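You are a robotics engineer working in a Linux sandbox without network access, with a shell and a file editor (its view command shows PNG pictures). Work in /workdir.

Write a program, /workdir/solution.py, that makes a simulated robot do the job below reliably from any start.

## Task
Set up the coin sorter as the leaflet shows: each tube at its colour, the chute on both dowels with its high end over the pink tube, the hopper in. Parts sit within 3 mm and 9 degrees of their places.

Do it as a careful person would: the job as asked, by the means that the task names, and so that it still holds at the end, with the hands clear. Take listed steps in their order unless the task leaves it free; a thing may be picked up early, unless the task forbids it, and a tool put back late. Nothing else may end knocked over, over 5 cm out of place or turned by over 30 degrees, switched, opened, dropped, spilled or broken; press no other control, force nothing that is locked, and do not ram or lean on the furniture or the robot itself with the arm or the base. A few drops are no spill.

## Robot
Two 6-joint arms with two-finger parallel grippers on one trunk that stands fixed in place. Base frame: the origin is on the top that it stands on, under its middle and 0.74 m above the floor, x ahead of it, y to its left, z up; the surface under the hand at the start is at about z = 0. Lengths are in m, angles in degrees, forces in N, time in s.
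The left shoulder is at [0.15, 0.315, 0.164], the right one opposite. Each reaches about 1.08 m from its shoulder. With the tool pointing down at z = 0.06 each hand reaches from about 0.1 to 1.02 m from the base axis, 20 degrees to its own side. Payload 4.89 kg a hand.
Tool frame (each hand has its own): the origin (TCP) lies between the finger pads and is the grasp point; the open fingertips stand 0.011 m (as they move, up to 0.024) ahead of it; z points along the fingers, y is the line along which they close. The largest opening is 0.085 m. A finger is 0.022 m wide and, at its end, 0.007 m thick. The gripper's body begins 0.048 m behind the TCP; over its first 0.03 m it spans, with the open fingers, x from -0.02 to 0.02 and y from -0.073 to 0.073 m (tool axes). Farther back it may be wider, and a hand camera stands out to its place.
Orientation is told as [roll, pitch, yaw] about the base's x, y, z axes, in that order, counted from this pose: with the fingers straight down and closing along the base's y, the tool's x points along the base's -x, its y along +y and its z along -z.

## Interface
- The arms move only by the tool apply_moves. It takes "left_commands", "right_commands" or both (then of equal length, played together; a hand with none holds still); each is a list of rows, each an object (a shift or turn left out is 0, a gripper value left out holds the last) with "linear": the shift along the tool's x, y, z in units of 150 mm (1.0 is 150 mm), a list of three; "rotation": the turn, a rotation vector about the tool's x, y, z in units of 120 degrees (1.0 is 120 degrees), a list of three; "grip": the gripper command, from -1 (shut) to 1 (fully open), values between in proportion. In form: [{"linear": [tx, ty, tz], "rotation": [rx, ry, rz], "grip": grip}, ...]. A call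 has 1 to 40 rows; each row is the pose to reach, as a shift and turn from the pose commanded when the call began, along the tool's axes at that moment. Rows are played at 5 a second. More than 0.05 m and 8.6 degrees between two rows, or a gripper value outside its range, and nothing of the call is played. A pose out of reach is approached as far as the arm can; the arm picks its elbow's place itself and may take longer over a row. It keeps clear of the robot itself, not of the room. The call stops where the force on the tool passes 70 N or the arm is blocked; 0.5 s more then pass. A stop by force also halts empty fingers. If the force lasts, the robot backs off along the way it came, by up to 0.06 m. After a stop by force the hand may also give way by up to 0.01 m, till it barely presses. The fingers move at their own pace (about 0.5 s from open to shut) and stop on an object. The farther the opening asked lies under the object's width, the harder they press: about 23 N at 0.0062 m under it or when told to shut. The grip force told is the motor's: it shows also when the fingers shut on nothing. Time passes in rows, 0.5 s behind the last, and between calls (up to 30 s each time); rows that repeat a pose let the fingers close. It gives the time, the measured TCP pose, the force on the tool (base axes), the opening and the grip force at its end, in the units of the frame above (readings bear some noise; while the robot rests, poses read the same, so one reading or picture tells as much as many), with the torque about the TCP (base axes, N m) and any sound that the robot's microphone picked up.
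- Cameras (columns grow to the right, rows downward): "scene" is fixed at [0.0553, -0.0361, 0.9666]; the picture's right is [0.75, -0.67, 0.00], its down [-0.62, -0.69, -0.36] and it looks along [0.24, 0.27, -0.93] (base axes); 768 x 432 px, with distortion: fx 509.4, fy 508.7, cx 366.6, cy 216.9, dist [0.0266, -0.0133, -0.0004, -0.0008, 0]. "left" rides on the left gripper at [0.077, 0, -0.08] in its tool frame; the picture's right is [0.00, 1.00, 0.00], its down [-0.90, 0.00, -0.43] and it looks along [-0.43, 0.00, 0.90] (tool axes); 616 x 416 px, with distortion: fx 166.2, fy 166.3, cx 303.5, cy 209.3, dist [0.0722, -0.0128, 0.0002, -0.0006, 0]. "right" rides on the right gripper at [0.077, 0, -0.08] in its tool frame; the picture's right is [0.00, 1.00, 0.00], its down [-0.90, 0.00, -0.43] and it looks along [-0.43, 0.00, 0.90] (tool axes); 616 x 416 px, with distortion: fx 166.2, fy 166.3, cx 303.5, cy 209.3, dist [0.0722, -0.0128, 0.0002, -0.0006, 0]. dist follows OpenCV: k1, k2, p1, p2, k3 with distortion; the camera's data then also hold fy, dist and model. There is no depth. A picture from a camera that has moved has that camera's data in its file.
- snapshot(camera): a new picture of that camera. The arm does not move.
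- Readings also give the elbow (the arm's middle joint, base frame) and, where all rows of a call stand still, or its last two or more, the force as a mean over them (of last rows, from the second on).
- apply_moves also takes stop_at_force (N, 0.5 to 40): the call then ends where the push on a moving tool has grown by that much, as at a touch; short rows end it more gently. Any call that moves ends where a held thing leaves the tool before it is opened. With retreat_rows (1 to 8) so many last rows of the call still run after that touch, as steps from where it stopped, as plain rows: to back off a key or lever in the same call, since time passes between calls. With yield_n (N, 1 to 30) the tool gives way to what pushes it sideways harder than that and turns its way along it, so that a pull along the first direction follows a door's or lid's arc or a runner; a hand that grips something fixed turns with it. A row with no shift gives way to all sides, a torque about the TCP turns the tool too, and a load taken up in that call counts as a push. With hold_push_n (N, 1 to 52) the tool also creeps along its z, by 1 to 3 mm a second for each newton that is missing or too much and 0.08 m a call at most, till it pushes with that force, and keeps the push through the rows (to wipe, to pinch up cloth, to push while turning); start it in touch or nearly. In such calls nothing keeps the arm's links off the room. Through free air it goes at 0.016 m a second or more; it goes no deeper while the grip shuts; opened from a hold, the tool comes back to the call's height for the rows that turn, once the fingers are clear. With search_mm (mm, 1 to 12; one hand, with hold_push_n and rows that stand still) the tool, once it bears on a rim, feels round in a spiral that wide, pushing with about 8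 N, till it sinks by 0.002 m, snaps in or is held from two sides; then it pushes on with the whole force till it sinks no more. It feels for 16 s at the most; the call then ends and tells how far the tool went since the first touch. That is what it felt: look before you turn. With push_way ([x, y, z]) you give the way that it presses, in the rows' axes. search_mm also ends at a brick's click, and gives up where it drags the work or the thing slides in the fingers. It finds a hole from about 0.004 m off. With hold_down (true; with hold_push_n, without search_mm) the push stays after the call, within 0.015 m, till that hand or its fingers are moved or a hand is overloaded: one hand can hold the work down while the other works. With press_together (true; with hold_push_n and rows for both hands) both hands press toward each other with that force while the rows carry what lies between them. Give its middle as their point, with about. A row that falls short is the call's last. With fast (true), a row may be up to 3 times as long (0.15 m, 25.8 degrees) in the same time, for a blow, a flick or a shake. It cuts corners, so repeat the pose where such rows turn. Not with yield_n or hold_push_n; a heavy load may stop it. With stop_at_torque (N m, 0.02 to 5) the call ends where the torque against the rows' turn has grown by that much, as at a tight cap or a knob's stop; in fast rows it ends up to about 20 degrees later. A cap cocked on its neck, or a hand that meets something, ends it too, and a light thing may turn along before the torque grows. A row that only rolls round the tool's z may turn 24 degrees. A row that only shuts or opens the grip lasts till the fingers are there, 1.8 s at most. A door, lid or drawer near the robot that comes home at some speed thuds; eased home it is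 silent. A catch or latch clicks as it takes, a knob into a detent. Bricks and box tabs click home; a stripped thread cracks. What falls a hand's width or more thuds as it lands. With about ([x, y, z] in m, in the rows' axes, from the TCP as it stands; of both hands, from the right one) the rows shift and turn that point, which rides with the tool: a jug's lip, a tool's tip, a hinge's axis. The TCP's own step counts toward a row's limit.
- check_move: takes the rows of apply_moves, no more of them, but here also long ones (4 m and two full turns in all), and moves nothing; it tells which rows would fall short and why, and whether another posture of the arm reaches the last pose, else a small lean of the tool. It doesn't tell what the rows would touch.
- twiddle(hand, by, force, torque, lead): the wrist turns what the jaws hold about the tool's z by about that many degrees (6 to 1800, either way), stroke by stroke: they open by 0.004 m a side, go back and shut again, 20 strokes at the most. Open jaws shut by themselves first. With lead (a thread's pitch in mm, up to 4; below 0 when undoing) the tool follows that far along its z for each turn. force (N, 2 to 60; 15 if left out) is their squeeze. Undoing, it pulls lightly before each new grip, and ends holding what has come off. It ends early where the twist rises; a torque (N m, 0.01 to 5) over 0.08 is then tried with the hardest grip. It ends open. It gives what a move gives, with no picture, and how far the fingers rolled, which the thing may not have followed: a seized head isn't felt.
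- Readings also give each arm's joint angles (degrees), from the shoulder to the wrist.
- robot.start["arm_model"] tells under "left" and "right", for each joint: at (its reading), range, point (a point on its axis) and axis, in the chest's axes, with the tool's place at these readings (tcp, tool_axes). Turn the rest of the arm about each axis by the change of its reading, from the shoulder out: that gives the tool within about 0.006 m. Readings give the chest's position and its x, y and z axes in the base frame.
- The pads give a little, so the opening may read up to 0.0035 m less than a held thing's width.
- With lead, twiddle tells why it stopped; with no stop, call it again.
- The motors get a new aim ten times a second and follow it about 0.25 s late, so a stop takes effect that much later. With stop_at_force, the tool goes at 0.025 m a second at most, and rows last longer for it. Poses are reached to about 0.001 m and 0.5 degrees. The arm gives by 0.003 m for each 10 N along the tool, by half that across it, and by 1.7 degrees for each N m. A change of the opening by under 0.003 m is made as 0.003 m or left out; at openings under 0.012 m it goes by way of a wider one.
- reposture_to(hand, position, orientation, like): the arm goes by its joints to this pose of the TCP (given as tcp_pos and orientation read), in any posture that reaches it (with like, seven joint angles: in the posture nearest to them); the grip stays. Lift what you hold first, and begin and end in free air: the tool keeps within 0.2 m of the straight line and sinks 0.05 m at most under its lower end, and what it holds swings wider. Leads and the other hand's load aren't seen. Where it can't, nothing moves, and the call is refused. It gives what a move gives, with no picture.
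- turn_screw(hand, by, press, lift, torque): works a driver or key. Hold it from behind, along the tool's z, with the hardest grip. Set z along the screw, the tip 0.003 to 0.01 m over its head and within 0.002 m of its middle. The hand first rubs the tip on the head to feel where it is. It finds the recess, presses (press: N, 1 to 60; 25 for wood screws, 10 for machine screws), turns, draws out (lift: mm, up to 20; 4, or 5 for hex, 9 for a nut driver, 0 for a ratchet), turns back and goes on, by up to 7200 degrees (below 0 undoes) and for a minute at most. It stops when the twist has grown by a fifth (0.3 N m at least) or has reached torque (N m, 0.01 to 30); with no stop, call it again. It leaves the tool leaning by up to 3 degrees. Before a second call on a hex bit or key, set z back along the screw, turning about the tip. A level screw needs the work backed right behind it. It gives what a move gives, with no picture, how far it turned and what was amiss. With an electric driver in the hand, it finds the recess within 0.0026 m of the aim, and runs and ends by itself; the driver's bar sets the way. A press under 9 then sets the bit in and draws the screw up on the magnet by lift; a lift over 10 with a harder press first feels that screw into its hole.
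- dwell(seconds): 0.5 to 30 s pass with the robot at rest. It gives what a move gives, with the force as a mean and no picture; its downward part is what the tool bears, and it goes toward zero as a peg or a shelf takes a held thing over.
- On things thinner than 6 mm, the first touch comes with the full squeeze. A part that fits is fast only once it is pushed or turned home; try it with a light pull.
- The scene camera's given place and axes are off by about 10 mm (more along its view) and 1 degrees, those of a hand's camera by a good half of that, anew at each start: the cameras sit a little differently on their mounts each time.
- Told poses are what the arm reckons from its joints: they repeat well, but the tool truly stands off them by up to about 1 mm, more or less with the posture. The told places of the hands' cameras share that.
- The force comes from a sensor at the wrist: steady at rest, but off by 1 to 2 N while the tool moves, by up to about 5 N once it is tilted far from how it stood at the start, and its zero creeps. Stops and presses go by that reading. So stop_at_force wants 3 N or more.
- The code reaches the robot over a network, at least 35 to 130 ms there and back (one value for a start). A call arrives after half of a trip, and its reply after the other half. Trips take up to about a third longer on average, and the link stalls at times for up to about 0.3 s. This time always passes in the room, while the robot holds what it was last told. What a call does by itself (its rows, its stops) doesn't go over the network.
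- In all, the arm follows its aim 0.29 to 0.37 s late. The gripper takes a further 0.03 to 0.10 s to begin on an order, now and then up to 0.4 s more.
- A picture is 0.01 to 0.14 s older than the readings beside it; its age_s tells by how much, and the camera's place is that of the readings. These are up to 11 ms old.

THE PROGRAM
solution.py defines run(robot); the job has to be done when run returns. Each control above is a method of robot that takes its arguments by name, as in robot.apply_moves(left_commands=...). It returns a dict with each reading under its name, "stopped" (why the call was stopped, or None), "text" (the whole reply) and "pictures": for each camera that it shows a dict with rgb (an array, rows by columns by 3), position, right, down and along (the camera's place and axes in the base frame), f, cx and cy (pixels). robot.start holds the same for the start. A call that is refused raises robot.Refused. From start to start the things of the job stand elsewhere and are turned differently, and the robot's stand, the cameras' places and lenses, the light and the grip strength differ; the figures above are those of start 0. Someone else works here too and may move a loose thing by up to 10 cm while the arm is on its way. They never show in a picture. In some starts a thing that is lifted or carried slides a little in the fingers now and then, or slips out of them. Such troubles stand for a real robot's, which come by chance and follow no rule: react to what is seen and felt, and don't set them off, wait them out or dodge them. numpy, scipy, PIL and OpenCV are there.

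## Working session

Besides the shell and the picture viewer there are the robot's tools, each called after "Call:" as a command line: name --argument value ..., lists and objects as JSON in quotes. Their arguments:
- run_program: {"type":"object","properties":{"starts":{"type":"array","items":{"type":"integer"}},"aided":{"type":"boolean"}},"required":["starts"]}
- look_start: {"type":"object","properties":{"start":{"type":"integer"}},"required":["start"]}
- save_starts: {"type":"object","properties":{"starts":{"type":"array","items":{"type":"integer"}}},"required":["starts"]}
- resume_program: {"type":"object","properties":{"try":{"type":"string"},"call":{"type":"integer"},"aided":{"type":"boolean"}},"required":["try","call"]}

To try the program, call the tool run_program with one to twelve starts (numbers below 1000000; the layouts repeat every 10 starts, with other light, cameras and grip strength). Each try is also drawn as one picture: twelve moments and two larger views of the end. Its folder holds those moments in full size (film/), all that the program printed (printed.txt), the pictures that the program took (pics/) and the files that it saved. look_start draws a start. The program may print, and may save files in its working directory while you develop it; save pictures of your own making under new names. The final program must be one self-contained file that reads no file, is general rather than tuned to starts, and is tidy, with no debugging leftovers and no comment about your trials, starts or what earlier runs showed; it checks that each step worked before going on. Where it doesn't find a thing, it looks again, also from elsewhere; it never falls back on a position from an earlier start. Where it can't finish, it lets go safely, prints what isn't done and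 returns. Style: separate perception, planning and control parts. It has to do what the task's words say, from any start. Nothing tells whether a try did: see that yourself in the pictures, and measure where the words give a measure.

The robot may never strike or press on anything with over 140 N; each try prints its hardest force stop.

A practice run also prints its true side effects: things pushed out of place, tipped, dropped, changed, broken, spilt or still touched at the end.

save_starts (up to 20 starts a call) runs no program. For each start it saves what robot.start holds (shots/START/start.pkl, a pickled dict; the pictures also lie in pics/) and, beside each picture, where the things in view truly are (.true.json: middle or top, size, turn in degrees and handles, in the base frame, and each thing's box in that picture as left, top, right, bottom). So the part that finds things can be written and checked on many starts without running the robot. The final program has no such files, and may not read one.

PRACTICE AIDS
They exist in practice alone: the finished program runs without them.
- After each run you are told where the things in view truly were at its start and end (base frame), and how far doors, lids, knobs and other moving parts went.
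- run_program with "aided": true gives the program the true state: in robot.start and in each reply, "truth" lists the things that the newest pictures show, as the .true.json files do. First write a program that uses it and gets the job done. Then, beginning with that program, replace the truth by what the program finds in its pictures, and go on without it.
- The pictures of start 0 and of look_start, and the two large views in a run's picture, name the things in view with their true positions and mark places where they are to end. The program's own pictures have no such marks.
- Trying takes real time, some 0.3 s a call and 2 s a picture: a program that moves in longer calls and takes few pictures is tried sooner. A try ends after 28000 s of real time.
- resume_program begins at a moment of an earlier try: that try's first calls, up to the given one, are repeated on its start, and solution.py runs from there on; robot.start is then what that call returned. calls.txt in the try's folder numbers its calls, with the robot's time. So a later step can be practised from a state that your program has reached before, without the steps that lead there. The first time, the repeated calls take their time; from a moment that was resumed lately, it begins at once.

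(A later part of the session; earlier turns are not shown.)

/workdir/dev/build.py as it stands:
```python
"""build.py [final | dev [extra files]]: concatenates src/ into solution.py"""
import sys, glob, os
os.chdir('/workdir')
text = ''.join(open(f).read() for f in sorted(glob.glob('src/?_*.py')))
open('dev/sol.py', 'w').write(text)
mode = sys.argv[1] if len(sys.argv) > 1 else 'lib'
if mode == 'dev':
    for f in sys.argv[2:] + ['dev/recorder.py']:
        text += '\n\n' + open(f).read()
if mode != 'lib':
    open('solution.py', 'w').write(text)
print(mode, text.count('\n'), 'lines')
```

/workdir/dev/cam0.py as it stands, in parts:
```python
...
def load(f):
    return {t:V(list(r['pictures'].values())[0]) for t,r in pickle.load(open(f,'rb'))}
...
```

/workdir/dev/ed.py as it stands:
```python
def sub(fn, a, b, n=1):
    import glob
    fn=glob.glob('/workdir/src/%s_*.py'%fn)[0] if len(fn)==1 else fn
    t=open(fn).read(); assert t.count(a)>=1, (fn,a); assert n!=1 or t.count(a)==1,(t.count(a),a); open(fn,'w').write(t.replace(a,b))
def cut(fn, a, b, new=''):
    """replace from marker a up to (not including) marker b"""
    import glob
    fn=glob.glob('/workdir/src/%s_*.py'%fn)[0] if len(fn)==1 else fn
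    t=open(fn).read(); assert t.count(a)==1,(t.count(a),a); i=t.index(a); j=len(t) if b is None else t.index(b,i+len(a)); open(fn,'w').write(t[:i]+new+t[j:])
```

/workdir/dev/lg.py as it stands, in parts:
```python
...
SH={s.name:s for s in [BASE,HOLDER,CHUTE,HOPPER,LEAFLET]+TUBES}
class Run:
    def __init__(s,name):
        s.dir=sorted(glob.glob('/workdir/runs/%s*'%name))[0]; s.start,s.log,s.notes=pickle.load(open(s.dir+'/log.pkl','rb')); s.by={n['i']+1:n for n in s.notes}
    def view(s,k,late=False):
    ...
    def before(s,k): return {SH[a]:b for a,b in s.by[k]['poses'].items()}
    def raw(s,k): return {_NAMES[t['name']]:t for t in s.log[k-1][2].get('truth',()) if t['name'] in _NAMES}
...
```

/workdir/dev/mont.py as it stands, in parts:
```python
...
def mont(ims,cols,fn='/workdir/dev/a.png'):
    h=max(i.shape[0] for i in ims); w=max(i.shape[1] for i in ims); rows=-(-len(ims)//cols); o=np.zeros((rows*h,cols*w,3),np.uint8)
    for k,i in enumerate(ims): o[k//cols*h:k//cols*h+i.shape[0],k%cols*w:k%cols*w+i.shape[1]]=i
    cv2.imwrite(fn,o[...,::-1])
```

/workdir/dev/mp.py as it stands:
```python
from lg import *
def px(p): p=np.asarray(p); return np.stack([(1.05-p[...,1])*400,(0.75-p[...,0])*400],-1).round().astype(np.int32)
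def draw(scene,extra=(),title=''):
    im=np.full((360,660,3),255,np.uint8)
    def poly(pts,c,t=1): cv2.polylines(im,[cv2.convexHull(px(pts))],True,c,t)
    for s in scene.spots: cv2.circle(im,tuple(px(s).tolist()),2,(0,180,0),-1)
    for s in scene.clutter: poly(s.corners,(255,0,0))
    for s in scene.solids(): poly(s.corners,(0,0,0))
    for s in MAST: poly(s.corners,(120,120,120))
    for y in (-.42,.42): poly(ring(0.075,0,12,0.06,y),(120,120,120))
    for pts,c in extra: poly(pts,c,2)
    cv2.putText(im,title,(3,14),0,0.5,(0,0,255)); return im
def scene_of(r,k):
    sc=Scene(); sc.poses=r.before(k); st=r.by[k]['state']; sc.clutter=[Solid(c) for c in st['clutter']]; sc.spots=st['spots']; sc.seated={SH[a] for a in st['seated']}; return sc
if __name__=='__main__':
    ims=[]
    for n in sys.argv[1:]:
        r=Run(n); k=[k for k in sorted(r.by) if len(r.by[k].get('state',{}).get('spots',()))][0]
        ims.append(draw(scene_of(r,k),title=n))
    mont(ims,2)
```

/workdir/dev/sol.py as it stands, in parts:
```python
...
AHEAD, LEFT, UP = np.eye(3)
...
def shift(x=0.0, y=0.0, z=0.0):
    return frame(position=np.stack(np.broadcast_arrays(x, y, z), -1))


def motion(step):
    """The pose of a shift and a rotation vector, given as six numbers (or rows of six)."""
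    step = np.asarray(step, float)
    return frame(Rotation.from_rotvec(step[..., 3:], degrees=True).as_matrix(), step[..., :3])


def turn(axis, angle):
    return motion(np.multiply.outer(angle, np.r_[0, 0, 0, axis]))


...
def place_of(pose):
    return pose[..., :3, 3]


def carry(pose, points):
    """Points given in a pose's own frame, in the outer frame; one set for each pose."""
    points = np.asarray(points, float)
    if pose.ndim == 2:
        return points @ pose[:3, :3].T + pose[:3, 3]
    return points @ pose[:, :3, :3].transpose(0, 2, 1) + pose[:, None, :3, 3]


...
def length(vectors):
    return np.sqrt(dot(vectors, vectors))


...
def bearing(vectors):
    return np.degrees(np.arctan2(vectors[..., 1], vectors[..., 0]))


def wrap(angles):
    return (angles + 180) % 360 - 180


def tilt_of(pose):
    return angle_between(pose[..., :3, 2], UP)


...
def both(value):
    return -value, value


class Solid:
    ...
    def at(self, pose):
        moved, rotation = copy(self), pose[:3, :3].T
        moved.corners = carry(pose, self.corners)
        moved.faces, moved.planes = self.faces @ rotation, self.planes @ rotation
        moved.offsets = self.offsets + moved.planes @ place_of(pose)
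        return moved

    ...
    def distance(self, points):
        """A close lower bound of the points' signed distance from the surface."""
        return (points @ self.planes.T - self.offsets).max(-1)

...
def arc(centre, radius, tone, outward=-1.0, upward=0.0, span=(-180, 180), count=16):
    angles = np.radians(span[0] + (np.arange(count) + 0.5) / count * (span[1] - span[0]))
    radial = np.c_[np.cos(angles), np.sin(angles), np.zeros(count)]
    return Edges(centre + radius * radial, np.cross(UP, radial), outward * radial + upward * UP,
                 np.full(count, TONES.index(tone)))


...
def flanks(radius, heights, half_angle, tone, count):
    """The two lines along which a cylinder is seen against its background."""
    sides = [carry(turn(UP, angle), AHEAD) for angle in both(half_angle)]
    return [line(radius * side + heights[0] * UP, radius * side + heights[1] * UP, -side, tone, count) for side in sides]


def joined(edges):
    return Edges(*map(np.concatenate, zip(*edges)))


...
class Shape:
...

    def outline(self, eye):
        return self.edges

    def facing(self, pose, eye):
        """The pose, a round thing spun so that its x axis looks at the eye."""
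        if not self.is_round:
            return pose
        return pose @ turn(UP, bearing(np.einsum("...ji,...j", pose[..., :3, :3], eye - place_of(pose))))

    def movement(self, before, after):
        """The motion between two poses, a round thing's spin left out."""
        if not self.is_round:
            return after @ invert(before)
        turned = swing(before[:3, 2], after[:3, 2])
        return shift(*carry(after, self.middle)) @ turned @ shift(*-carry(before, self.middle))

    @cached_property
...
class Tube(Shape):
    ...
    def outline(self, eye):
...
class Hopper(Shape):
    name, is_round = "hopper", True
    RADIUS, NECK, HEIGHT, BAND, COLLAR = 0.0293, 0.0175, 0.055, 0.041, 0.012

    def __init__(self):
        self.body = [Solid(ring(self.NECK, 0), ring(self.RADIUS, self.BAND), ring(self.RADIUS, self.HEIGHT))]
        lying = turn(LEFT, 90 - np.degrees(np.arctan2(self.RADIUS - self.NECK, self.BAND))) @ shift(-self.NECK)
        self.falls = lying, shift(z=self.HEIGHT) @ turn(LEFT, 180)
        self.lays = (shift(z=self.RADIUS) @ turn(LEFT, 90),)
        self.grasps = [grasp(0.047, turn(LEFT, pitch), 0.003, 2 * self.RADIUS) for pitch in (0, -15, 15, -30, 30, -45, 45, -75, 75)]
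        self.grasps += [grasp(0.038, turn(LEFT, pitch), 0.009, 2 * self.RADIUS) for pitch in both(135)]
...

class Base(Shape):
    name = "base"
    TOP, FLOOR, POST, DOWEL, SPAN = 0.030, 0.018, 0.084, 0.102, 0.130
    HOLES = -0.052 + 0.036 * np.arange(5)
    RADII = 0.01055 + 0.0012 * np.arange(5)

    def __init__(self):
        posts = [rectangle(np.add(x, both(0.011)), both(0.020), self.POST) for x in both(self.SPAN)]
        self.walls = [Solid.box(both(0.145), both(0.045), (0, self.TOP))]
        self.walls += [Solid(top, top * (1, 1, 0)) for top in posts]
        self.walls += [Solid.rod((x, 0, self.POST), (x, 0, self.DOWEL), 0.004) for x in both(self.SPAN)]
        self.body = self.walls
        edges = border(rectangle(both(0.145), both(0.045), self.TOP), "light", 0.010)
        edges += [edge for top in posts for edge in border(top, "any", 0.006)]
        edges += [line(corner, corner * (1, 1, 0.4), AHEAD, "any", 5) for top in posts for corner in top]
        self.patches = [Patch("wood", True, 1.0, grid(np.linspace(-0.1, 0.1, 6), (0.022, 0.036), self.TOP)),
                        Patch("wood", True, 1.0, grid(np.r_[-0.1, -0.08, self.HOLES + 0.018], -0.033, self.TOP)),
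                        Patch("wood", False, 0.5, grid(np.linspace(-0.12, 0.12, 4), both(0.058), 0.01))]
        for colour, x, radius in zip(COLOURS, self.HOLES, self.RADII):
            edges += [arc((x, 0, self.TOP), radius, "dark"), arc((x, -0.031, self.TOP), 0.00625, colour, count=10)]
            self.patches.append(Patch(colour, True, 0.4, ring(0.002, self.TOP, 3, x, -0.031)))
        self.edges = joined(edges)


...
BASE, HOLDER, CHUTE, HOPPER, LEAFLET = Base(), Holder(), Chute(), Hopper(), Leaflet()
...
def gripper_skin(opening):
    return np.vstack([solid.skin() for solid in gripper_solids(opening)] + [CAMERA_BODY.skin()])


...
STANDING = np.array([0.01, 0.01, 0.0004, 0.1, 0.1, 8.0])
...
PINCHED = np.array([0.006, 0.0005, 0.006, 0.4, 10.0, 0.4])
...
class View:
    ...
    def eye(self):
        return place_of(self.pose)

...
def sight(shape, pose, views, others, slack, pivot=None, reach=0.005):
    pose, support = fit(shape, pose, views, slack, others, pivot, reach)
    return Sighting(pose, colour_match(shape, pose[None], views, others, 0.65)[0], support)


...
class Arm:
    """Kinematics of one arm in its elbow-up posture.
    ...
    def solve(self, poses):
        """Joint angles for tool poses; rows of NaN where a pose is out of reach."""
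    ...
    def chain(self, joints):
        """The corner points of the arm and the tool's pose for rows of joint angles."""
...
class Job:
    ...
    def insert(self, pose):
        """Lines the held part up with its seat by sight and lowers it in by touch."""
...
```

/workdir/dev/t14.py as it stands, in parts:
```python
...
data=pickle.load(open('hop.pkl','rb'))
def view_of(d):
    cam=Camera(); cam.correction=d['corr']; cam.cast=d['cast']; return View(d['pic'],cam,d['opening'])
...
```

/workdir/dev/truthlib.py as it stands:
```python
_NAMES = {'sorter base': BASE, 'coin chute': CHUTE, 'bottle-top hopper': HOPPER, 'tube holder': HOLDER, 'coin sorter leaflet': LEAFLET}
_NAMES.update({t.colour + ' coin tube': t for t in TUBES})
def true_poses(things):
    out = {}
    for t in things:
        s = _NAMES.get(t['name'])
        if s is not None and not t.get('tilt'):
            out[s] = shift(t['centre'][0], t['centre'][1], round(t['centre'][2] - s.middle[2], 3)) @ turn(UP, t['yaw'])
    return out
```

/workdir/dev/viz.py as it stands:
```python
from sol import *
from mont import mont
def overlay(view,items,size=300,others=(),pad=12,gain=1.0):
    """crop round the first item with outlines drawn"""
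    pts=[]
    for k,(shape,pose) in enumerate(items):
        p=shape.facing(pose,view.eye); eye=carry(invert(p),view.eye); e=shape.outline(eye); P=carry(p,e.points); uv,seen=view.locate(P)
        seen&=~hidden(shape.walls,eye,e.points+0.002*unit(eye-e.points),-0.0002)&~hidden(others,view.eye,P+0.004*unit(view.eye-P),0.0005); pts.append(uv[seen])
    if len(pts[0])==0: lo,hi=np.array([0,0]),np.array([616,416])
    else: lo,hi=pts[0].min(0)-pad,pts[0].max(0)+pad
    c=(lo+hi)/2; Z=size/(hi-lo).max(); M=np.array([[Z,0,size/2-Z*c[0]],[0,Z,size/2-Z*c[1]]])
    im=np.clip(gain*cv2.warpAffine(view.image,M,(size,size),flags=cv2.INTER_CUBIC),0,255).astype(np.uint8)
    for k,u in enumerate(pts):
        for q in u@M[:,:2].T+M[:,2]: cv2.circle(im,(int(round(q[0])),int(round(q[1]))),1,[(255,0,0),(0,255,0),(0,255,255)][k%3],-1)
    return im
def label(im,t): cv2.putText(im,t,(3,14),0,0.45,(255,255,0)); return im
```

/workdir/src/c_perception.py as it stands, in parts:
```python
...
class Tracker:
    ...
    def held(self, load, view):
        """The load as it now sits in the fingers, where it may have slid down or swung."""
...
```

View /workdir/dev/a.png

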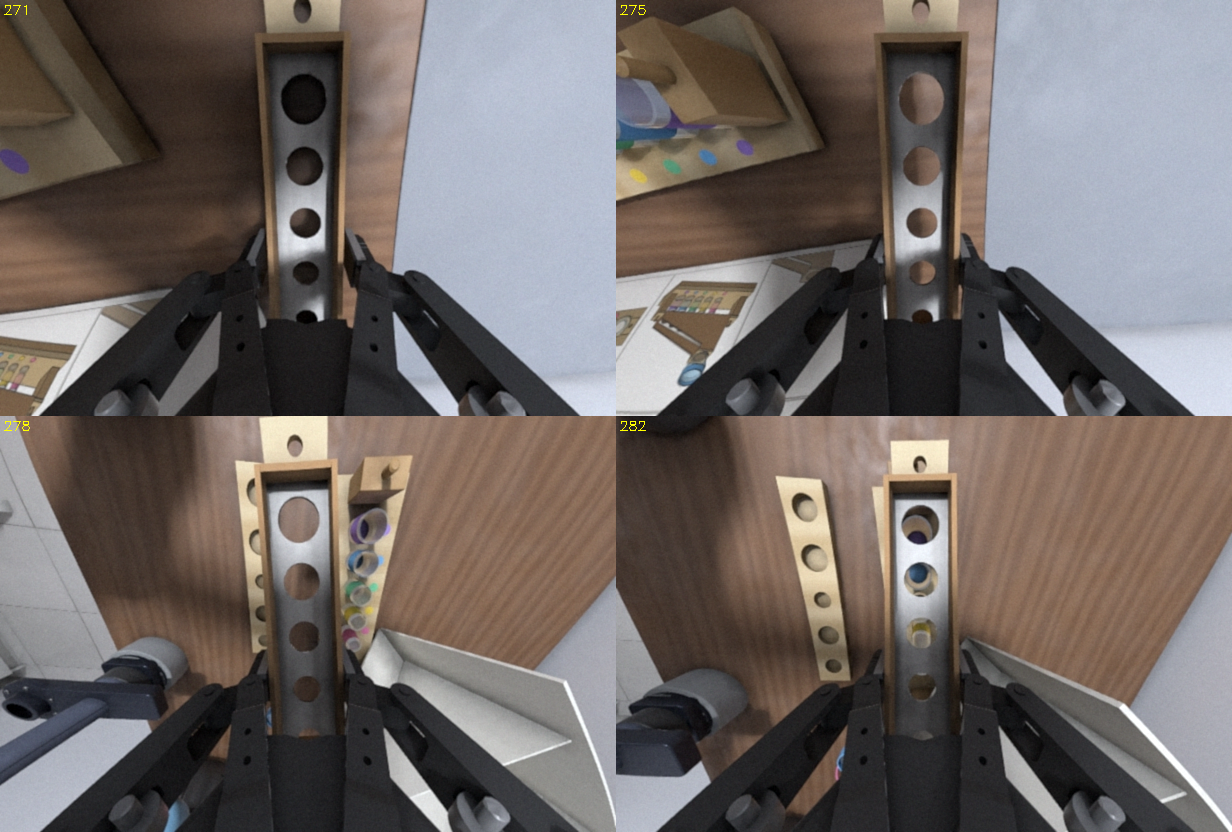

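```bash
cd /workdir/dev; grep -n leaflet ../runs/018_start23/trace.txt | head; cat > t17.py <<'E'
from lg import *
import mp
r=Run('018_start23')
last=None
for k in sorted(r.by):
    t=r.raw(k).get(LEAFLET)
    if t and (t['centre'],t['yaw'])!=last: print(k,t); last=(t['centre'],t['yaw'])
    if k>280: break
st=r.by[275]['state']['hands']['left']; aim=st['aim']; load=st['load']
rows=r.log[276][1]['left_commands']
P=aim@motion(np.array([np.r_[np.array(x['linear'])*.15,np.array(x['rotation'])*120] for x in rows]))
L=LEAFLET.body[0].at(shift(.594,.137,0)@turn(UP,-88)); B=LEAFLET.body[0].at(r.before(275)[LEAFLET])
arm=Arm('left',np.array(r.start['chest position'])+r.start['arm_model']['left']['point'][0])
for p in P:
    c=carry(p@load[1],CHUTE.skin); g=carry(p,gripper_skin(0.044)); j=arm.solve(p[None]); cs=arm.chain(j)[0][0]
    print(place_of(p).round(3),round(bearing((p@load[1])[:,0])),'chute %.3f hand %.3f'%(L.distance(c).min(),L.distance(g).min()),'bel %.3f'%B.distance(c).min(),'corners',L.distance(cs).round(2))
E
python t17.py
```

```text
3:   [12] find leaflet 3 True c0.89 s0.54 m0.75 err 2.5 0.8 -0.5 yaw 0.69 1.8s
5:   [46] find leaflet 13 True c0.66 s0.35 m0.43 err 1.2 85.3 0.7 yaw -0.19 3.3s
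6 {'name': 'coin sorter leaflet', 'centre': [0.594, 0.137, 0.133], 'size': [0.42, 0.193, 0.265], 'yaw': -88.0, 'tilt': 0, 'foot_top_z': [0.0, 0.265]}
278 {'name': 'coin sorter leaflet', 'centre': [0.493, -0.093, 0.148], 'size': [0.42, 0.193, 0.265], 'yaw': -44.0, 'tilt': 71, 'foot_top_z': [0.0, 0.296]}
282 {'name': 'coin sorter leaflet', 'centre': [0.498, -0.079, 0.145], 'size': [0.42, 0.193, 0.265], 'yaw': -41.0, 'tilt': 77, 'foot_top_z': [0.0, 0.29]}
[0.441 0.411 0.104] 173 chute 0.026 hand 0.053 bel -0.058 corners [0.46 0.42 0.61 0.65 0.3  0.25 0.17 0.14]
[0.441 0.411 0.104] 173 chute 0.026 hand 0.053 bel -0.058 corners [0.46 0.42 0.61 0.65 0.3  0.25 0.17 0.14]
[0.437 0.384 0.111] 166 chute -0.014 hand 0.055 bel -0.056 corners [0.46 0.43 0.63 0.66 0.3  0.26 0.17 0.15]
[0.431 0.358 0.119] 160 chute -0.037 hand 0.065 bel -0.044 corners [0.46 0.44 0.65 0.67 0.29 0.27 0.18 0.16]
[0.422 0.333 0.126] 154 chute -0.032 hand 0.077 bel -0.029 corners [0.46 0.45 0.66 0.68 0.3  0.28 0.19 0.17]
[0.412 0.308 0.134] 147 chute -0.013 hand 0.086 bel -0.010 corners [0.46 0.45 0.68 0.68 0.3  0.3  0.2  0.18]
[0.4   0.285 0.141] 141 chute 0.009 hand 0.097 bel 0.012 corners [0.46 0.46 0.7  0.69 0.31 0.31 0.22 0.2 ]
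[0.386 0.262 0.148] 135 chute 0.034 hand 0.111 bel 0.037 corners [0.46 0.47 0.71 0.7  0.31 0.33 0.23 0.21]
[0.371 0.241 0.155] 128 chute 0.062 hand 0.126 bel 0.065 corners [0.46 0.48 0.73 0.71 0.32 0.34 0.25 0.23]
[0.354 0.221 0.162] 122 chute 0.092 hand 0.144 bel 0.095 corners [0.46 0.49 0.74 0.71 0.33 0.36 0.27 0.25]
[0.335 0.203 0.169] 116 chute 0.125 hand 0.163 bel 0.128 corners [0.46 0.5  0.76 0.72 0.34 0.38 0.29 0.27]
[0.315 0.187 0.176] 109 chute 0.160 hand 0.183 bel 0.162 corners [0.46 0.5  0.77 0.72 0.35 0.4  0.31 0.29]
[0.294 0.172 0.183] 103 chute 0.196 hand 0.205 bel 0.199 corners [0.46 0.51 0.78 0.72 0.37 0.42 0.33 0.31]
[0.272 0.159 0.19 ] 96 chute 0.233 hand 0.229 bel 0.236 corners [0.46 0.52 0.79 0.73 0.38 0.44 0.36 0.34]
[0.272 0.159 0.19 ] 96 chute 0.233 hand 0.229 bel 0.236 corners [0.46 0.52 0.79 0.73 0.38 0.44 0.36 0.34]
[0.272 0.159 0.19 ] 96 chute 0.233 hand 0.229 bel 0.236 corners [0.46 0.52 0.79 0.73 0.38 0.44 0.36 0.34]
[0.272 0.159 0.19 ] 96 chute 0.233 hand 0.229 bel 0.236 corners [0.46 0.52 0.79 0.73 0.38 0.44 0.36 0.34]
[0.272 0.159 0.19 ] 96 chute 0.233 hand 0.229 bel 0.236 corners [0.46 0.52 0.79 0.73 0.38 0.44 0.36 0.34]
```

```bash
cd /workdir/dev; cat > t18.py <<'E'
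from lg import *
import os
for d in sorted(glob.glob('/workdir/runs/01[2-8]*')):
    if not os.path.exists(d+'/log.pkl'): continue
    try: r=Run(d.split('/')[-1])
    except Exception as e: continue
    last={}; out=[]; held=set(); kp=0
    for k in sorted(r.by):
        n=r.by[k]
        if n.get('load'): held.add(SH[n['load'][0]])
        for s,t in r.raw(k).items():
            if s in last and s not in held and not t['tilt']:
                c=np.subtract(t['centre'],last[s][1]['centre'])
                if length(c)>0.02: out.append('%s@%d-%d(%s) d=%.0f,%.0f yaw%+.0f'%(s.name.split()[0],last[s][0],k,n['load'][0].split()[0] if n.get('load') else '-',1e3*c[0],1e3*c[1],wrap(t['yaw']-last[s][1]['yaw'])))
            last[s]=(k,t)
    print(d.split('/')[-1],' | '.join(out[:4]))
E
python t18.py
```

```text
012_start1 
013_start1 
013_start2 
014_start3 
014_start5 purple@50-53(-) d=38,53 yaw+0
015_start3 hopper@233-235(-) d=0,1 yaw+0 | hopper@235-239(-) d=0,-1 yaw+0 | hopper@248-250(-) d=-1,1 yaw+0 | hopper@250-254(-) d=0,0 yaw+0
016_start3 
017_start7 
017_start8 
018_start20 base@12-15(-) d=7,-54 yaw-1
018_start21 base@12-15(-) d=45,52 yaw-2
018_start23 base@336-340(chute) d=-75,-65 yaw-15
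018_start25 
018_start26 base@366-378(-) d=28,9 yaw+12
018_start28 base@234-242(-) d=-5,-14 yaw-4
018_start29 base@12-15(-) d=-18,88 yaw+1
018_start34 chute@203-208(-) d=-92,-10 yaw+1
```

```bash
cd /workdir/dev; cat > /tmp/e2.py <<'E'
import sys; sys.path.insert(0,'/workdir/dev')
from ed import *
cut('b','''    def outline(self, eye):
        half = np.degrees(np.arccos(self.RADIUS / max(eye[0], self.RADIUS)))''','class Base(Shape):','''    def outline(self, eye):
        half = np.degrees(np.arccos(self.RADIUS / max(eye[0], self.RADIUS)))
        near, far = both(half), (half + 10, 350 - half)
        edges = [arc(self.HEIGHT * UP, self.RADIUS, "blue", span=far, count=24),
                 arc(self.BAND * UP, self.BORE, "any", span=(120, 240), count=8)]
        if half > 45:
            edges += flanks(self.RADIUS, (self.BAND, self.HEIGHT), half, "blue", 4)
            edges += [arc(self.HEIGHT * UP, self.BORE, "any", span=near), arc(self.BAND * UP, self.RADIUS, "any", span=near)]
        if eye[0] - self.NECK > 0.4 * abs(eye[2]):
            edges.append(arc(0 * UP, self.NECK, "blue", span=both(50), count=12))
        else:
            edges.append(arc(0 * UP, self.NECK - 0.001, "blue", 1))
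        return joined(edges)


''')
sub('b','RADIUS, NECK, HEIGHT, BAND, COLLAR = 0.0293, 0.0175, 0.055, 0.041, 0.012','RADIUS, BORE, NECK, HEIGHT, BAND, COLLAR = 0.0291, 0.0267, 0.0165, 0.055, 0.0435, 0.012')
E
python /tmp/e2.py; python build.py; cat > t19.py <<'E'
from t14 import *
import sol
print(data[0].keys(),len(data))
rows=[]
for d in data:
    v=view_of(d); t=d['t']
    if t['tilt']>1: continue
    p=shift(*t['centre'])@shift(z=-0.0275)
    held=d['opening']<0.058
    s=sight(HOPPER,p,[v],(),PINCHED if held else STANDING,v.tool if held else None,0.003)
    s0=sight(HOPPER,p,[v],(),PINCHED/1000,v.tool,0.003)
    e=(carry(s.pose,HOPPER.middle)-t['centre'])*1000; et=e@v.tool[:3,:3]
    rows.append((held,d['d'],*et,tilt_of(s.pose),s.colour,s.support,s0.support))
R=np.array(rows); np.set_printoptions(precision=2,suppress=True,linewidth=150)
print(R[R[:,0]==1])
for lo,hi in ((0,.12),(.12,.2),(.2,.3),(.3,1)):
    m=(R[:,0]==0)&(R[:,1]>lo)&(R[:,1]<=hi)
    if m.any(): print(lo,m.sum(),R[m,2:].mean(0),R[m,2:].std(0))
E
python t19.py
```

```text
lib 1757 lines
dict_keys(['name', 'k', 'pic', 'corr', 'cast', 'opening', 't', 'load', 'd', 'truth', 'poses']) 145
[[ 1.    0.13 -1.5   0.23  0.46  0.14  0.78  0.3   0.15]
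 [ 1.    0.13 -1.37 -0.02  1.44  1.48  0.8   0.44  0.22]
 [ 1.    0.21 -0.06 -0.47 -0.5   1.09  0.86  0.47  0.34]
 [ 1.    0.17 -1.   -0.2   0.71  1.95  0.82  0.26  0.24]
 [ 1.    0.21 -0.39 -0.25 -0.19  1.31  0.85  0.44  0.37]
 [ 1.    0.13  1.14  0.28  0.03  0.2   0.77  0.34  0.13]
 [ 1.    0.12 -0.96 -0.2   0.65  0.52  0.79  0.37  0.23]
 [ 1.    0.24  0.43 -1.64 -1.84  0.85  0.8   0.54  0.33]
 [ 1.    0.21 -0.05 -1.48 -1.15  0.3   0.7   0.45  0.26]
 [ 1.    0.24  0.4  -1.68 -2.    0.9   0.81  0.54  0.33]
 [ 1.    0.14 -1.63  0.36  1.43  0.37  0.7   0.48  0.27]
 [ 1.    0.14  0.24 -0.16 -0.5   1.1   0.77  0.44  0.32]
 [ 1.    0.14 -0.71 -0.15  0.27  0.41  0.75  0.44  0.29]
 [ 1.    0.28 -0.75  0.19  0.47  0.22  0.55  0.38  0.11]
 [ 1.    0.28 -0.71 -0.08  0.23  0.29  0.54  0.37  0.17]
 [ 1.    0.25  0.34 -0.33 -0.99  0.58  0.85  0.58  0.41]
 [ 1.    0.23  0.09 -0.23 -0.94  0.8   0.92  0.56  0.29]
 [ 1.    0.25  0.33 -0.27 -0.86  0.56  0.87  0.6   0.44]
 [ 1.    0.12 -1.35 -0.14  0.65  1.15  0.79  0.42  0.31]
 [ 1.    0.12 -1.62 -0.99  2.72  0.71  0.81  0.33  0.27]
 [ 1.    0.12 -2.16 -0.32  2.96  0.84  0.77  0.44  0.27]
 [ 1.    0.28 -3.62 -1.03  4.88  0.15  0.76  0.17  0.13]
 [ 1.    0.13 -0.72  0.19 -0.78  1.19  0.79  0.31  0.21]
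 [ 1.    0.24 -1.11 -0.48  1.15  1.7   0.75  0.48  0.27]
 [ 1.    0.24 -0.75 -0.26  0.69  1.79  0.74  0.47  0.31]
 [ 1.    0.14  1.04  0.02  0.66  0.19  0.79  0.39  0.16]
 [ 1.    0.14  0.44  0.31  1.15  0.38  0.8   0.37  0.16]
 [ 1.    0.2   0.43 -0.22 -0.62  0.15  0.81  0.57  0.35]
 [ 1.    0.15  0.7  -0.58 -0.43  0.29  0.72  0.39  0.15]
 [ 1.    0.2   0.74 -0.12 -0.77  0.14  0.81  0.6   0.29]
 [ 1.    0.23  0.94  0.26  2.09  0.32  0.81  0.39  0.23]
 [ 1.    0.18  1.33  0.17  0.75  0.59  0.76  0.36  0.15]
 [ 1.    0.23  0.33  0.84  2.88  0.55  0.81  0.42  0.23]
 [ 1.    0.26  0.04 -0.05  0.16  0.22  0.73  0.49  0.37]
 [ 1.    0.26  0.18  0.    0.08  0.25  0.77  0.49  0.38]
 [ 1.    0.13  0.87 -0.22 -1.07  0.13  0.82  0.42  0.3 ]
 [ 1.    0.13 -0.42 -0.24 -0.55  0.77  0.82  0.39  0.28]
 [ 1.    0.13  1.06  0.05 -0.23  0.31  0.83  0.42  0.21]
 [ 1.    0.13 -1.58 -0.14  0.83  0.17  0.81  0.41  0.18]
 [ 1.    0.13 -1.64 -0.28  0.9   0.83  0.81  0.37  0.19]
 [ 1.    0.13 -1.54 -0.01  0.49  1.19  0.81  0.36  0.19]]
0.12 25 [ 0.23 -0.06 -0.48  0.03  0.8   0.49  0.32] [0.72 0.67 0.27 0.02 0.07 0.06 0.1 ]
0.2 8 [-0.65  0.3  -0.32  0.03  0.9   0.5   0.33] [0.57 0.75 0.09 0.02 0.04 0.06 0.13]
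```

```bash
cd /workdir/dev; cat > t20.py <<'E'
from t14 import *
ims=[]; seen=set()
for d in data:
    t=d['t']
    if t['tilt']>1 or d['opening']>0.058 or d['d']>0.15 or d['name'] in seen: continue
    seen.add(d['name']); v=view_of(d); p=shift(*t['centre'])@shift(z=-0.0275)
    s=sight(HOPPER,p,[v],(),PINCHED,v.tool,0.003)
    ims.append(label(overlay(v,[(HOPPER,s.pose)],450,pad=8),'%s %d s%.2f'%(d['name'],d['k'],s.support)))
mont(ims[:6],3)
E
python t20.py
```

```text
(no output)
```

View /workdir/dev/a.png

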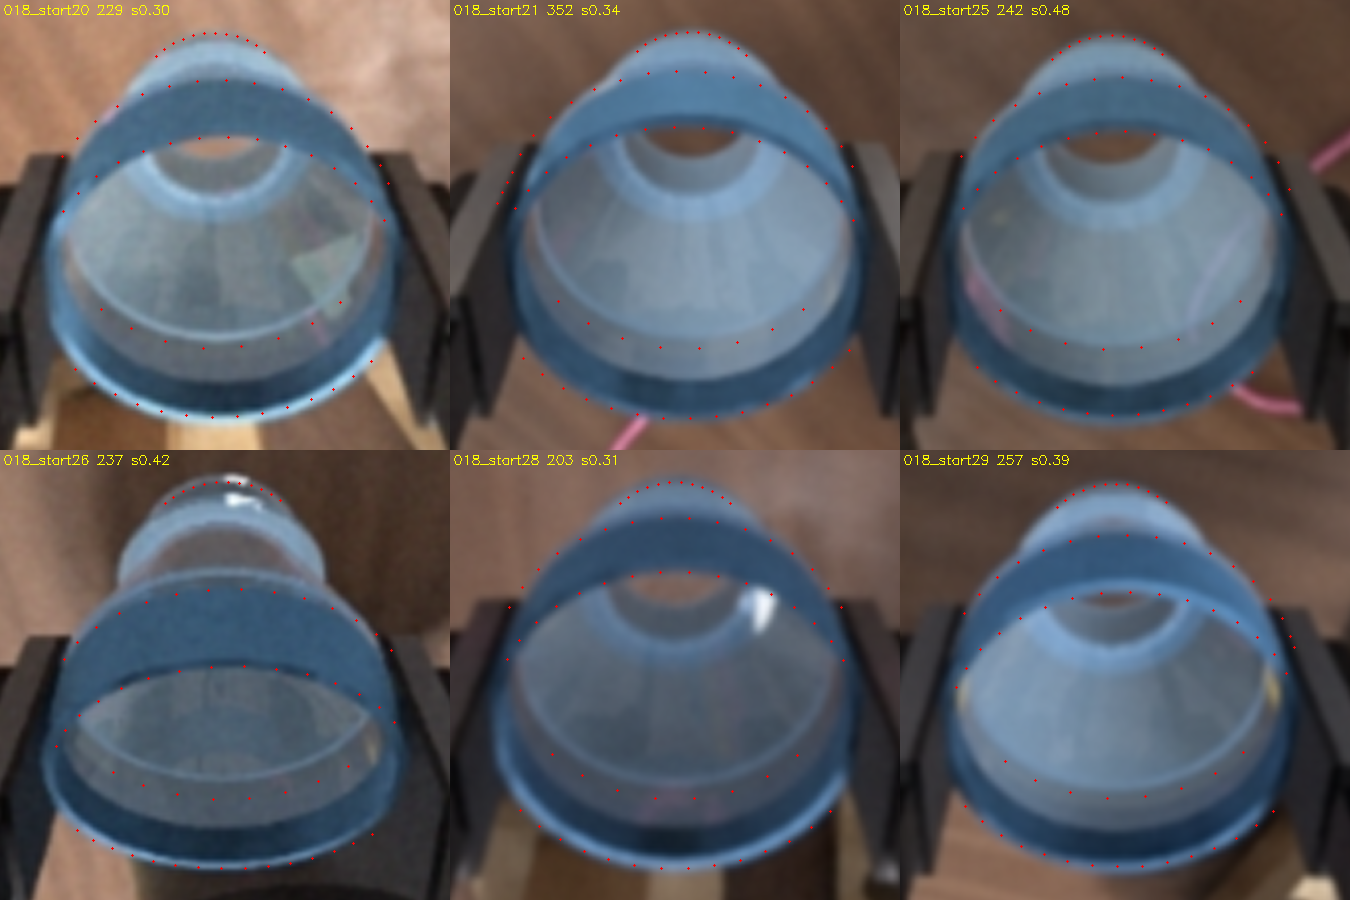

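```bash
cd /workdir/dev; cat > /tmp/e3.py <<'E'
import sys; sys.path.insert(0,'/workdir/dev')
from ed import *
sub('b','arc(self.BAND * UP, self.BORE, "any", span=(120, 240), count=8)]','arc(self.HEM * UP, self.BORE, "any", span=(120, 240), count=10)]')
sub('b','RADIUS, BORE, NECK, HEIGHT, BAND, COLLAR = 0.0291, 0.0267, 0.0165, 0.055, 0.0435, 0.012','''RADIUS, BORE, NECK = 0.0291, 0.0267, 0.0165
    HEIGHT, HEM, BAND, COLLAR = 0.055, 0.049, 0.0435, 0.012''')
sub('b','''            edges.append(arc(0 * UP, self.NECK - 0.001, "blue", 1))
        return joined(edges)
''','''            edges.append(arc(0 * UP, self.NECK - 0.001, "blue", 1))
        edges = joined(edges)
        return edges._replace(points=edges.points * (1, self.squash, 1))

    def gripped(self, opening):
        squashed = copy(self)
        squashed.squash = min(opening / (2 * self.RADIUS), 1)
        return squashed
''')
sub('b','''    name, is_round = "hopper", True
''','''    name, is_round, squash = "hopper", True, 1.0
''')
sub('b','''    def facing(self, pose, eye):''','''    def gripped(self, opening):
        """The thing as it looks between the fingers."""
        return self

    def facing(self, pose, eye):''')
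E
python /tmp/e3.py; python build.py; sed -i 's/s=sight(HOPPER,p/s=sight(HOPPER.gripped(d["opening"]),p/; s/s0=sight(HOPPER,p/s0=sight(HOPPER.gripped(d["opening"]),p/; s/\[(HOPPER,s.pose)\]/[(HOPPER.gripped(d["opening"]),s.pose)]/' t19.py t20.py; python t20.py; python t19.py | awk 'NR>1' | cut -c1-70 | paste - - 
```

```text
lib 1768 lines
[[ 1.    0.13  0.12  0.55 -2.08  0.46  0.77  0.62  0.18]	 [ 1.    0.13 -0.24  0.68  0.05  1.69  0.78  0.45  0.3 ]
 [ 1.    0.21 -0.07  0.3  -0.15  3.12  0.86  0.12  0.09]	 [ 1.    0.17  1.68  0.16  0.32  2.86  0.78  0.07  0.06]
 [ 1.    0.21 -0.05  0.35 -0.1   4.12  0.85  0.14  0.09]	 [ 1.    0.13  1.87  1.   -1.03  0.09  0.8   0.53  0.18]
 [ 1.    0.12  0.76 -0.51 -2.38  0.24  0.79  0.59  0.24]	 [ 1.    0.24 -0.25 -1.33 -1.84  2.31  0.83  0.13  0.07]
 [ 1.    0.21 -1.92  0.06  0.99  2.2   0.78  0.07  0.02]	 [ 1.    0.24 -2.3  -0.32 -1.93  1.4   0.82  0.13  0.06]
 [ 1.    0.14  0.35 -0.02 -2.25  0.25  0.74  0.61  0.33]	 [ 1.    0.14  1.47 -0.24 -2.33  1.28  0.8   0.58  0.22]
 [ 1.    0.14  0.9  -0.39 -2.58  0.89  0.79  0.6   0.38]	 [ 1.    0.28  0.5   0.24  1.66  0.76  0.56  0.11  0.02]
 [ 1.    0.28  1.69  0.21  1.81  1.    0.54  0.1   0.04]	 [ 1.    0.25  0.58 -0.68 -1.73  2.79  0.85  0.23  0.16]
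 [ 1.    0.23  0.24 -0.34 -1.12  1.98  0.91  0.32  0.24]	 [ 1.    0.25 -0.89 -0.7  -0.3   3.27  0.87  0.21  0.17]
 [ 1.    0.12  0.75 -0.98 -1.38  0.29  0.77  0.62  0.29]	 [ 1.    0.12  0.43 -0.17  0.56  0.62  0.79  0.39  0.26]
 [ 1.    0.12 -1.27 -0.27  1.9   0.91  0.78  0.48  0.27]	 [ 1.    0.28 -0.35 -0.18  0.02  0.06  0.74  0.09  0.09]
 [ 1.    0.13  0.94  0.28 -2.57  0.68  0.81  0.61  0.26]	 [ 1.    0.24 -0.16  0.04  1.53  0.51  0.75  0.19  0.1 ]
 [ 1.    0.24  2.1  -0.24 -1.53  1.37  0.76  0.16  0.11]	 [ 1.    0.14  2.45 -0.54 -1.44  0.22  0.78  0.63  0.19]
 [ 1.    0.14  2.3   0.16 -1.87  0.5   0.8   0.52  0.15]	 [ 1.    0.2   0.34 -1.04 -2.11  2.12  0.84  0.2   0.12]
 [ 1.    0.15 -1.1  -0.    0.18  0.03  0.77  0.07  0.07]	 [ 1.    0.2   1.23 -1.07 -2.23  1.66  0.82  0.17  0.12]
 [ 1.    0.23  1.33 -0.02  0.24  0.89  0.83  0.19  0.13]	 [ 1.    0.18  3.21 -0.01 -0.3   2.24  0.79  0.19  0.08]
 [ 1.    0.23  0.3  -0.44  0.37  1.23  0.84  0.15  0.13]	 [ 1.    0.26  0.02  0.22  0.82  0.39  0.74  0.12  0.08]
 [ 1.    0.26 -2.56  0.19  0.22  0.34  0.76  0.1   0.1 ]	 [ 1.    0.13  1.69  0.08 -2.02  0.38  0.81  0.61  0.21]
 [ 1.    0.13  0.67  0.04 -1.77  0.92  0.8   0.56  0.31]	 [ 1.    0.13  1.86 -0.15 -1.34  0.59  0.82  0.6   0.37]
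 [ 1.    0.13  0.19  0.2  -2.13  0.3   0.83  0.59  0.21]	 [ 1.    0.13 -0.05 -0.7  -1.67  1.25  0.81  0.56  0.24]
 [ 1.    0.13 -0.09  0.07 -1.95  1.51  0.81  0.57  0.23]]	0.12 25 [ 0.18 -0.06 -0.59  0.04  0.8   0.53  0.33] [0.74 0.65 0.28 0.
0.2 8 [-0.7   0.27 -0.35  0.03  0.9   0.51  0.32] [0.52 0.77 0.12 0.02	
```

View /workdir/dev/a.png

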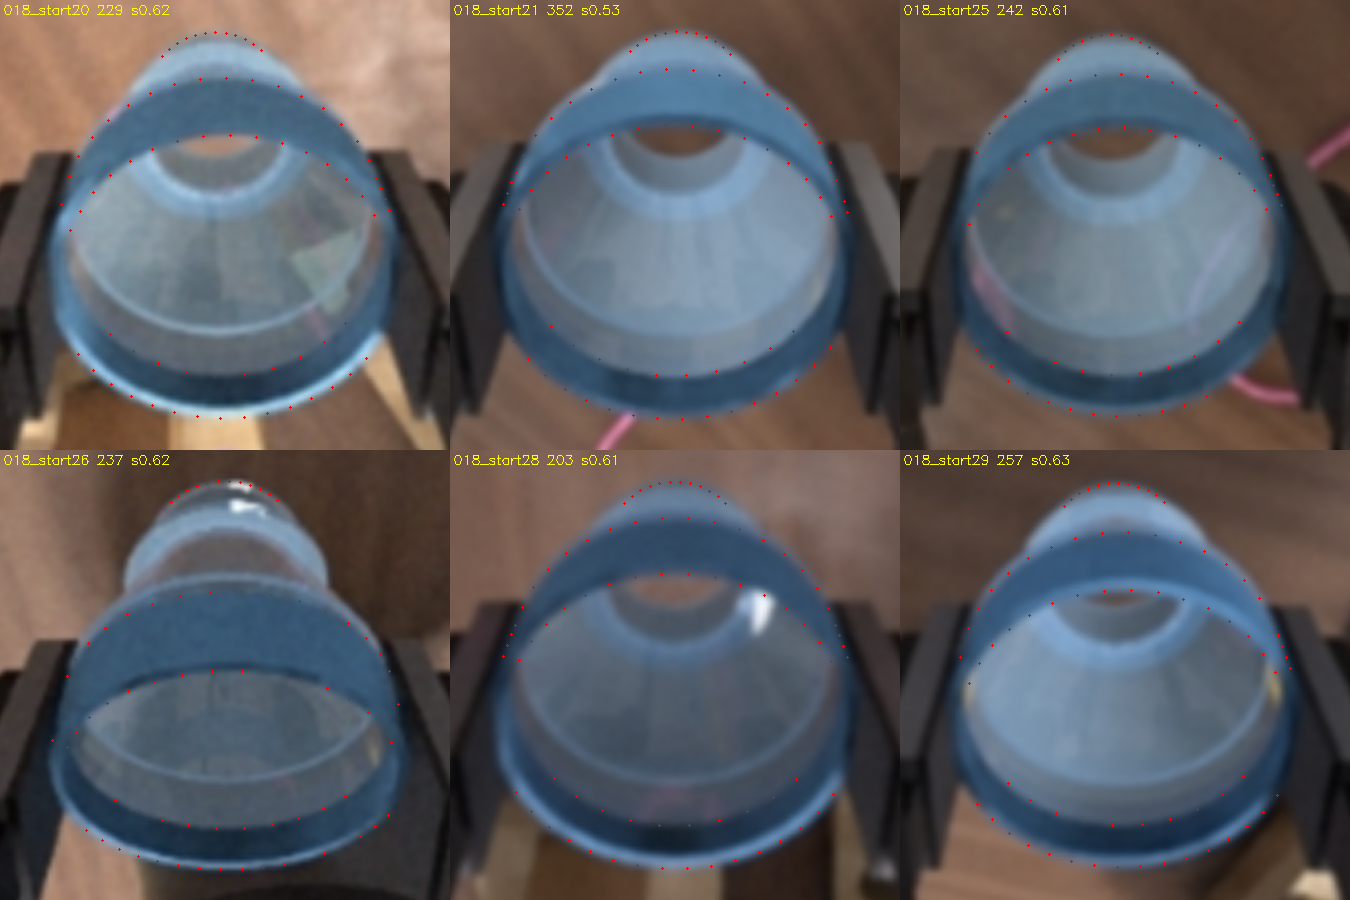

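```bash
cd /workdir/dev; cat > t21.py <<'E'
from t14 import *
H=[(d,view_of(d)) for d in data if d['load'] and d['load'][0]=='hopper' and d['t']['tilt']<=1]
S=[(d,view_of(d)) for d in data if not d['load'] and d['t']['tilt']<1 and d['d']<0.2]
print(len(H),len(S)); np.set_printoptions(precision=2,suppress=True)
o0=Hopper.outline
def test(items,sx,sy,**kw):
    h=copy(HOPPER); vars(h).update(kw)
    def ol(eye): e=o0(h,eye); return e._replace(points=e.points*(sx,sy,1))
    h.outline=ol; R=[]
    for d,v in items:
        p=shift(*d['t']['centre'])@shift(z=-0.0275)
        s=sight(h,p,[v],(),PINCHED*(1,6,1,1,1,1),v.tool,0.003)
        R.append((*((carry(s.pose,HOPPER.middle)-d['t']['centre'])*1000@v.tool[:3,:3]),tilt_of(s.pose),s.support))
    print(sx,sy,kw,np.mean(R,0),np.std(R,0))
test(S,1,1)
for kw in (dict(RADIUS=0.0294),dict(RADIUS=0.0294,BORE=0.027),dict(RADIUS=0.0294,BORE=0.027,NECK=0.016),dict(RADIUS=0.0294,BORE=0.027,NECK=0.016,BAND=0.044),dict(RADIUS=0.0294,BORE=0.027,NECK=0.016,HEM=0.0495)): test(S,1,1,**kw)
for sx,sy in ((1,.92),(1,.94),(1.015,.92),(1.015,.94),(1.03,.92),(1.03,0.94)): test(H,sx,sy,RADIUS=0.0294,BORE=0.027,NECK=0.016)
E
python t21.py
```

```text
19 29
1 1 {} [ 0.39 -0.17 -0.92  0.5   0.57] [0.69 0.66 1.12 0.39 0.09]
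1 1 {'RADIUS': 0.0294} [-0.24 -0.11  0.08  0.79  0.53] [0.78 0.63 1.02 0.56 0.08]
1 1 {'RADIUS': 0.0294, 'BORE': 0.027} [-0.21 -0.09  0.14  0.48  0.57] [0.76 0.64 1.05 0.4  0.09]
1 1 {'RADIUS': 0.0294, 'BORE': 0.027, 'NECK': 0.016} [-0.27 -0.17  0.16  0.6   0.57] [0.92 0.7  1.09 0.4  0.09]
1 1 {'RADIUS': 0.0294, 'BORE': 0.027, 'NECK': 0.016, 'BAND': 0.044} [-0.23 -0.18  0.11  0.64  0.56] [0.89 0.71 1.04 0.4  0.1 ]
1 1 {'RADIUS': 0.0294, 'BORE': 0.027, 'NECK': 0.016, 'HEM': 0.0495} [-0.25 -0.14  0.27  0.6   0.55] [0.9  0.66 1.07 0.4  0.09]
1 0.92 {'RADIUS': 0.0294, 'BORE': 0.027, 'NECK': 0.016} [ 0.47 -0.05 -0.91  0.68  0.54] [1.08 0.54 0.95 0.4  0.08]
1 0.94 {'RADIUS': 0.0294, 'BORE': 0.027, 'NECK': 0.016} [ 0.1  -0.06 -0.44  0.72  0.5 ] [1.12 0.57 0.94 0.45 0.08]
1.015 0.92 {'RADIUS': 0.0294, 'BORE': 0.027, 'NECK': 0.016} [ 0.08 -0.06 -0.51  0.72  0.55] [1.   0.52 0.92 0.51 0.07]
1.015 0.94 {'RADIUS': 0.0294, 'BORE': 0.027, 'NECK': 0.016} [-0.37 -0.05  0.02  0.73  0.52] [1.08 0.53 0.91 0.54 0.08]
1.03 0.92 {'RADIUS': 0.0294, 'BORE': 0.027, 'NECK': 0.016} [-0.31 -0.05 -0.05  0.89  0.54] [1.01 0.52 0.91 0.59 0.07]
1.03 0.94 {'RADIUS': 0.0294, 'BORE': 0.027, 'NECK': 0.016} [-0.78 -0.06  0.46  0.84  0.54] [0.96 0.51 0.78 0.65 0.08]
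```

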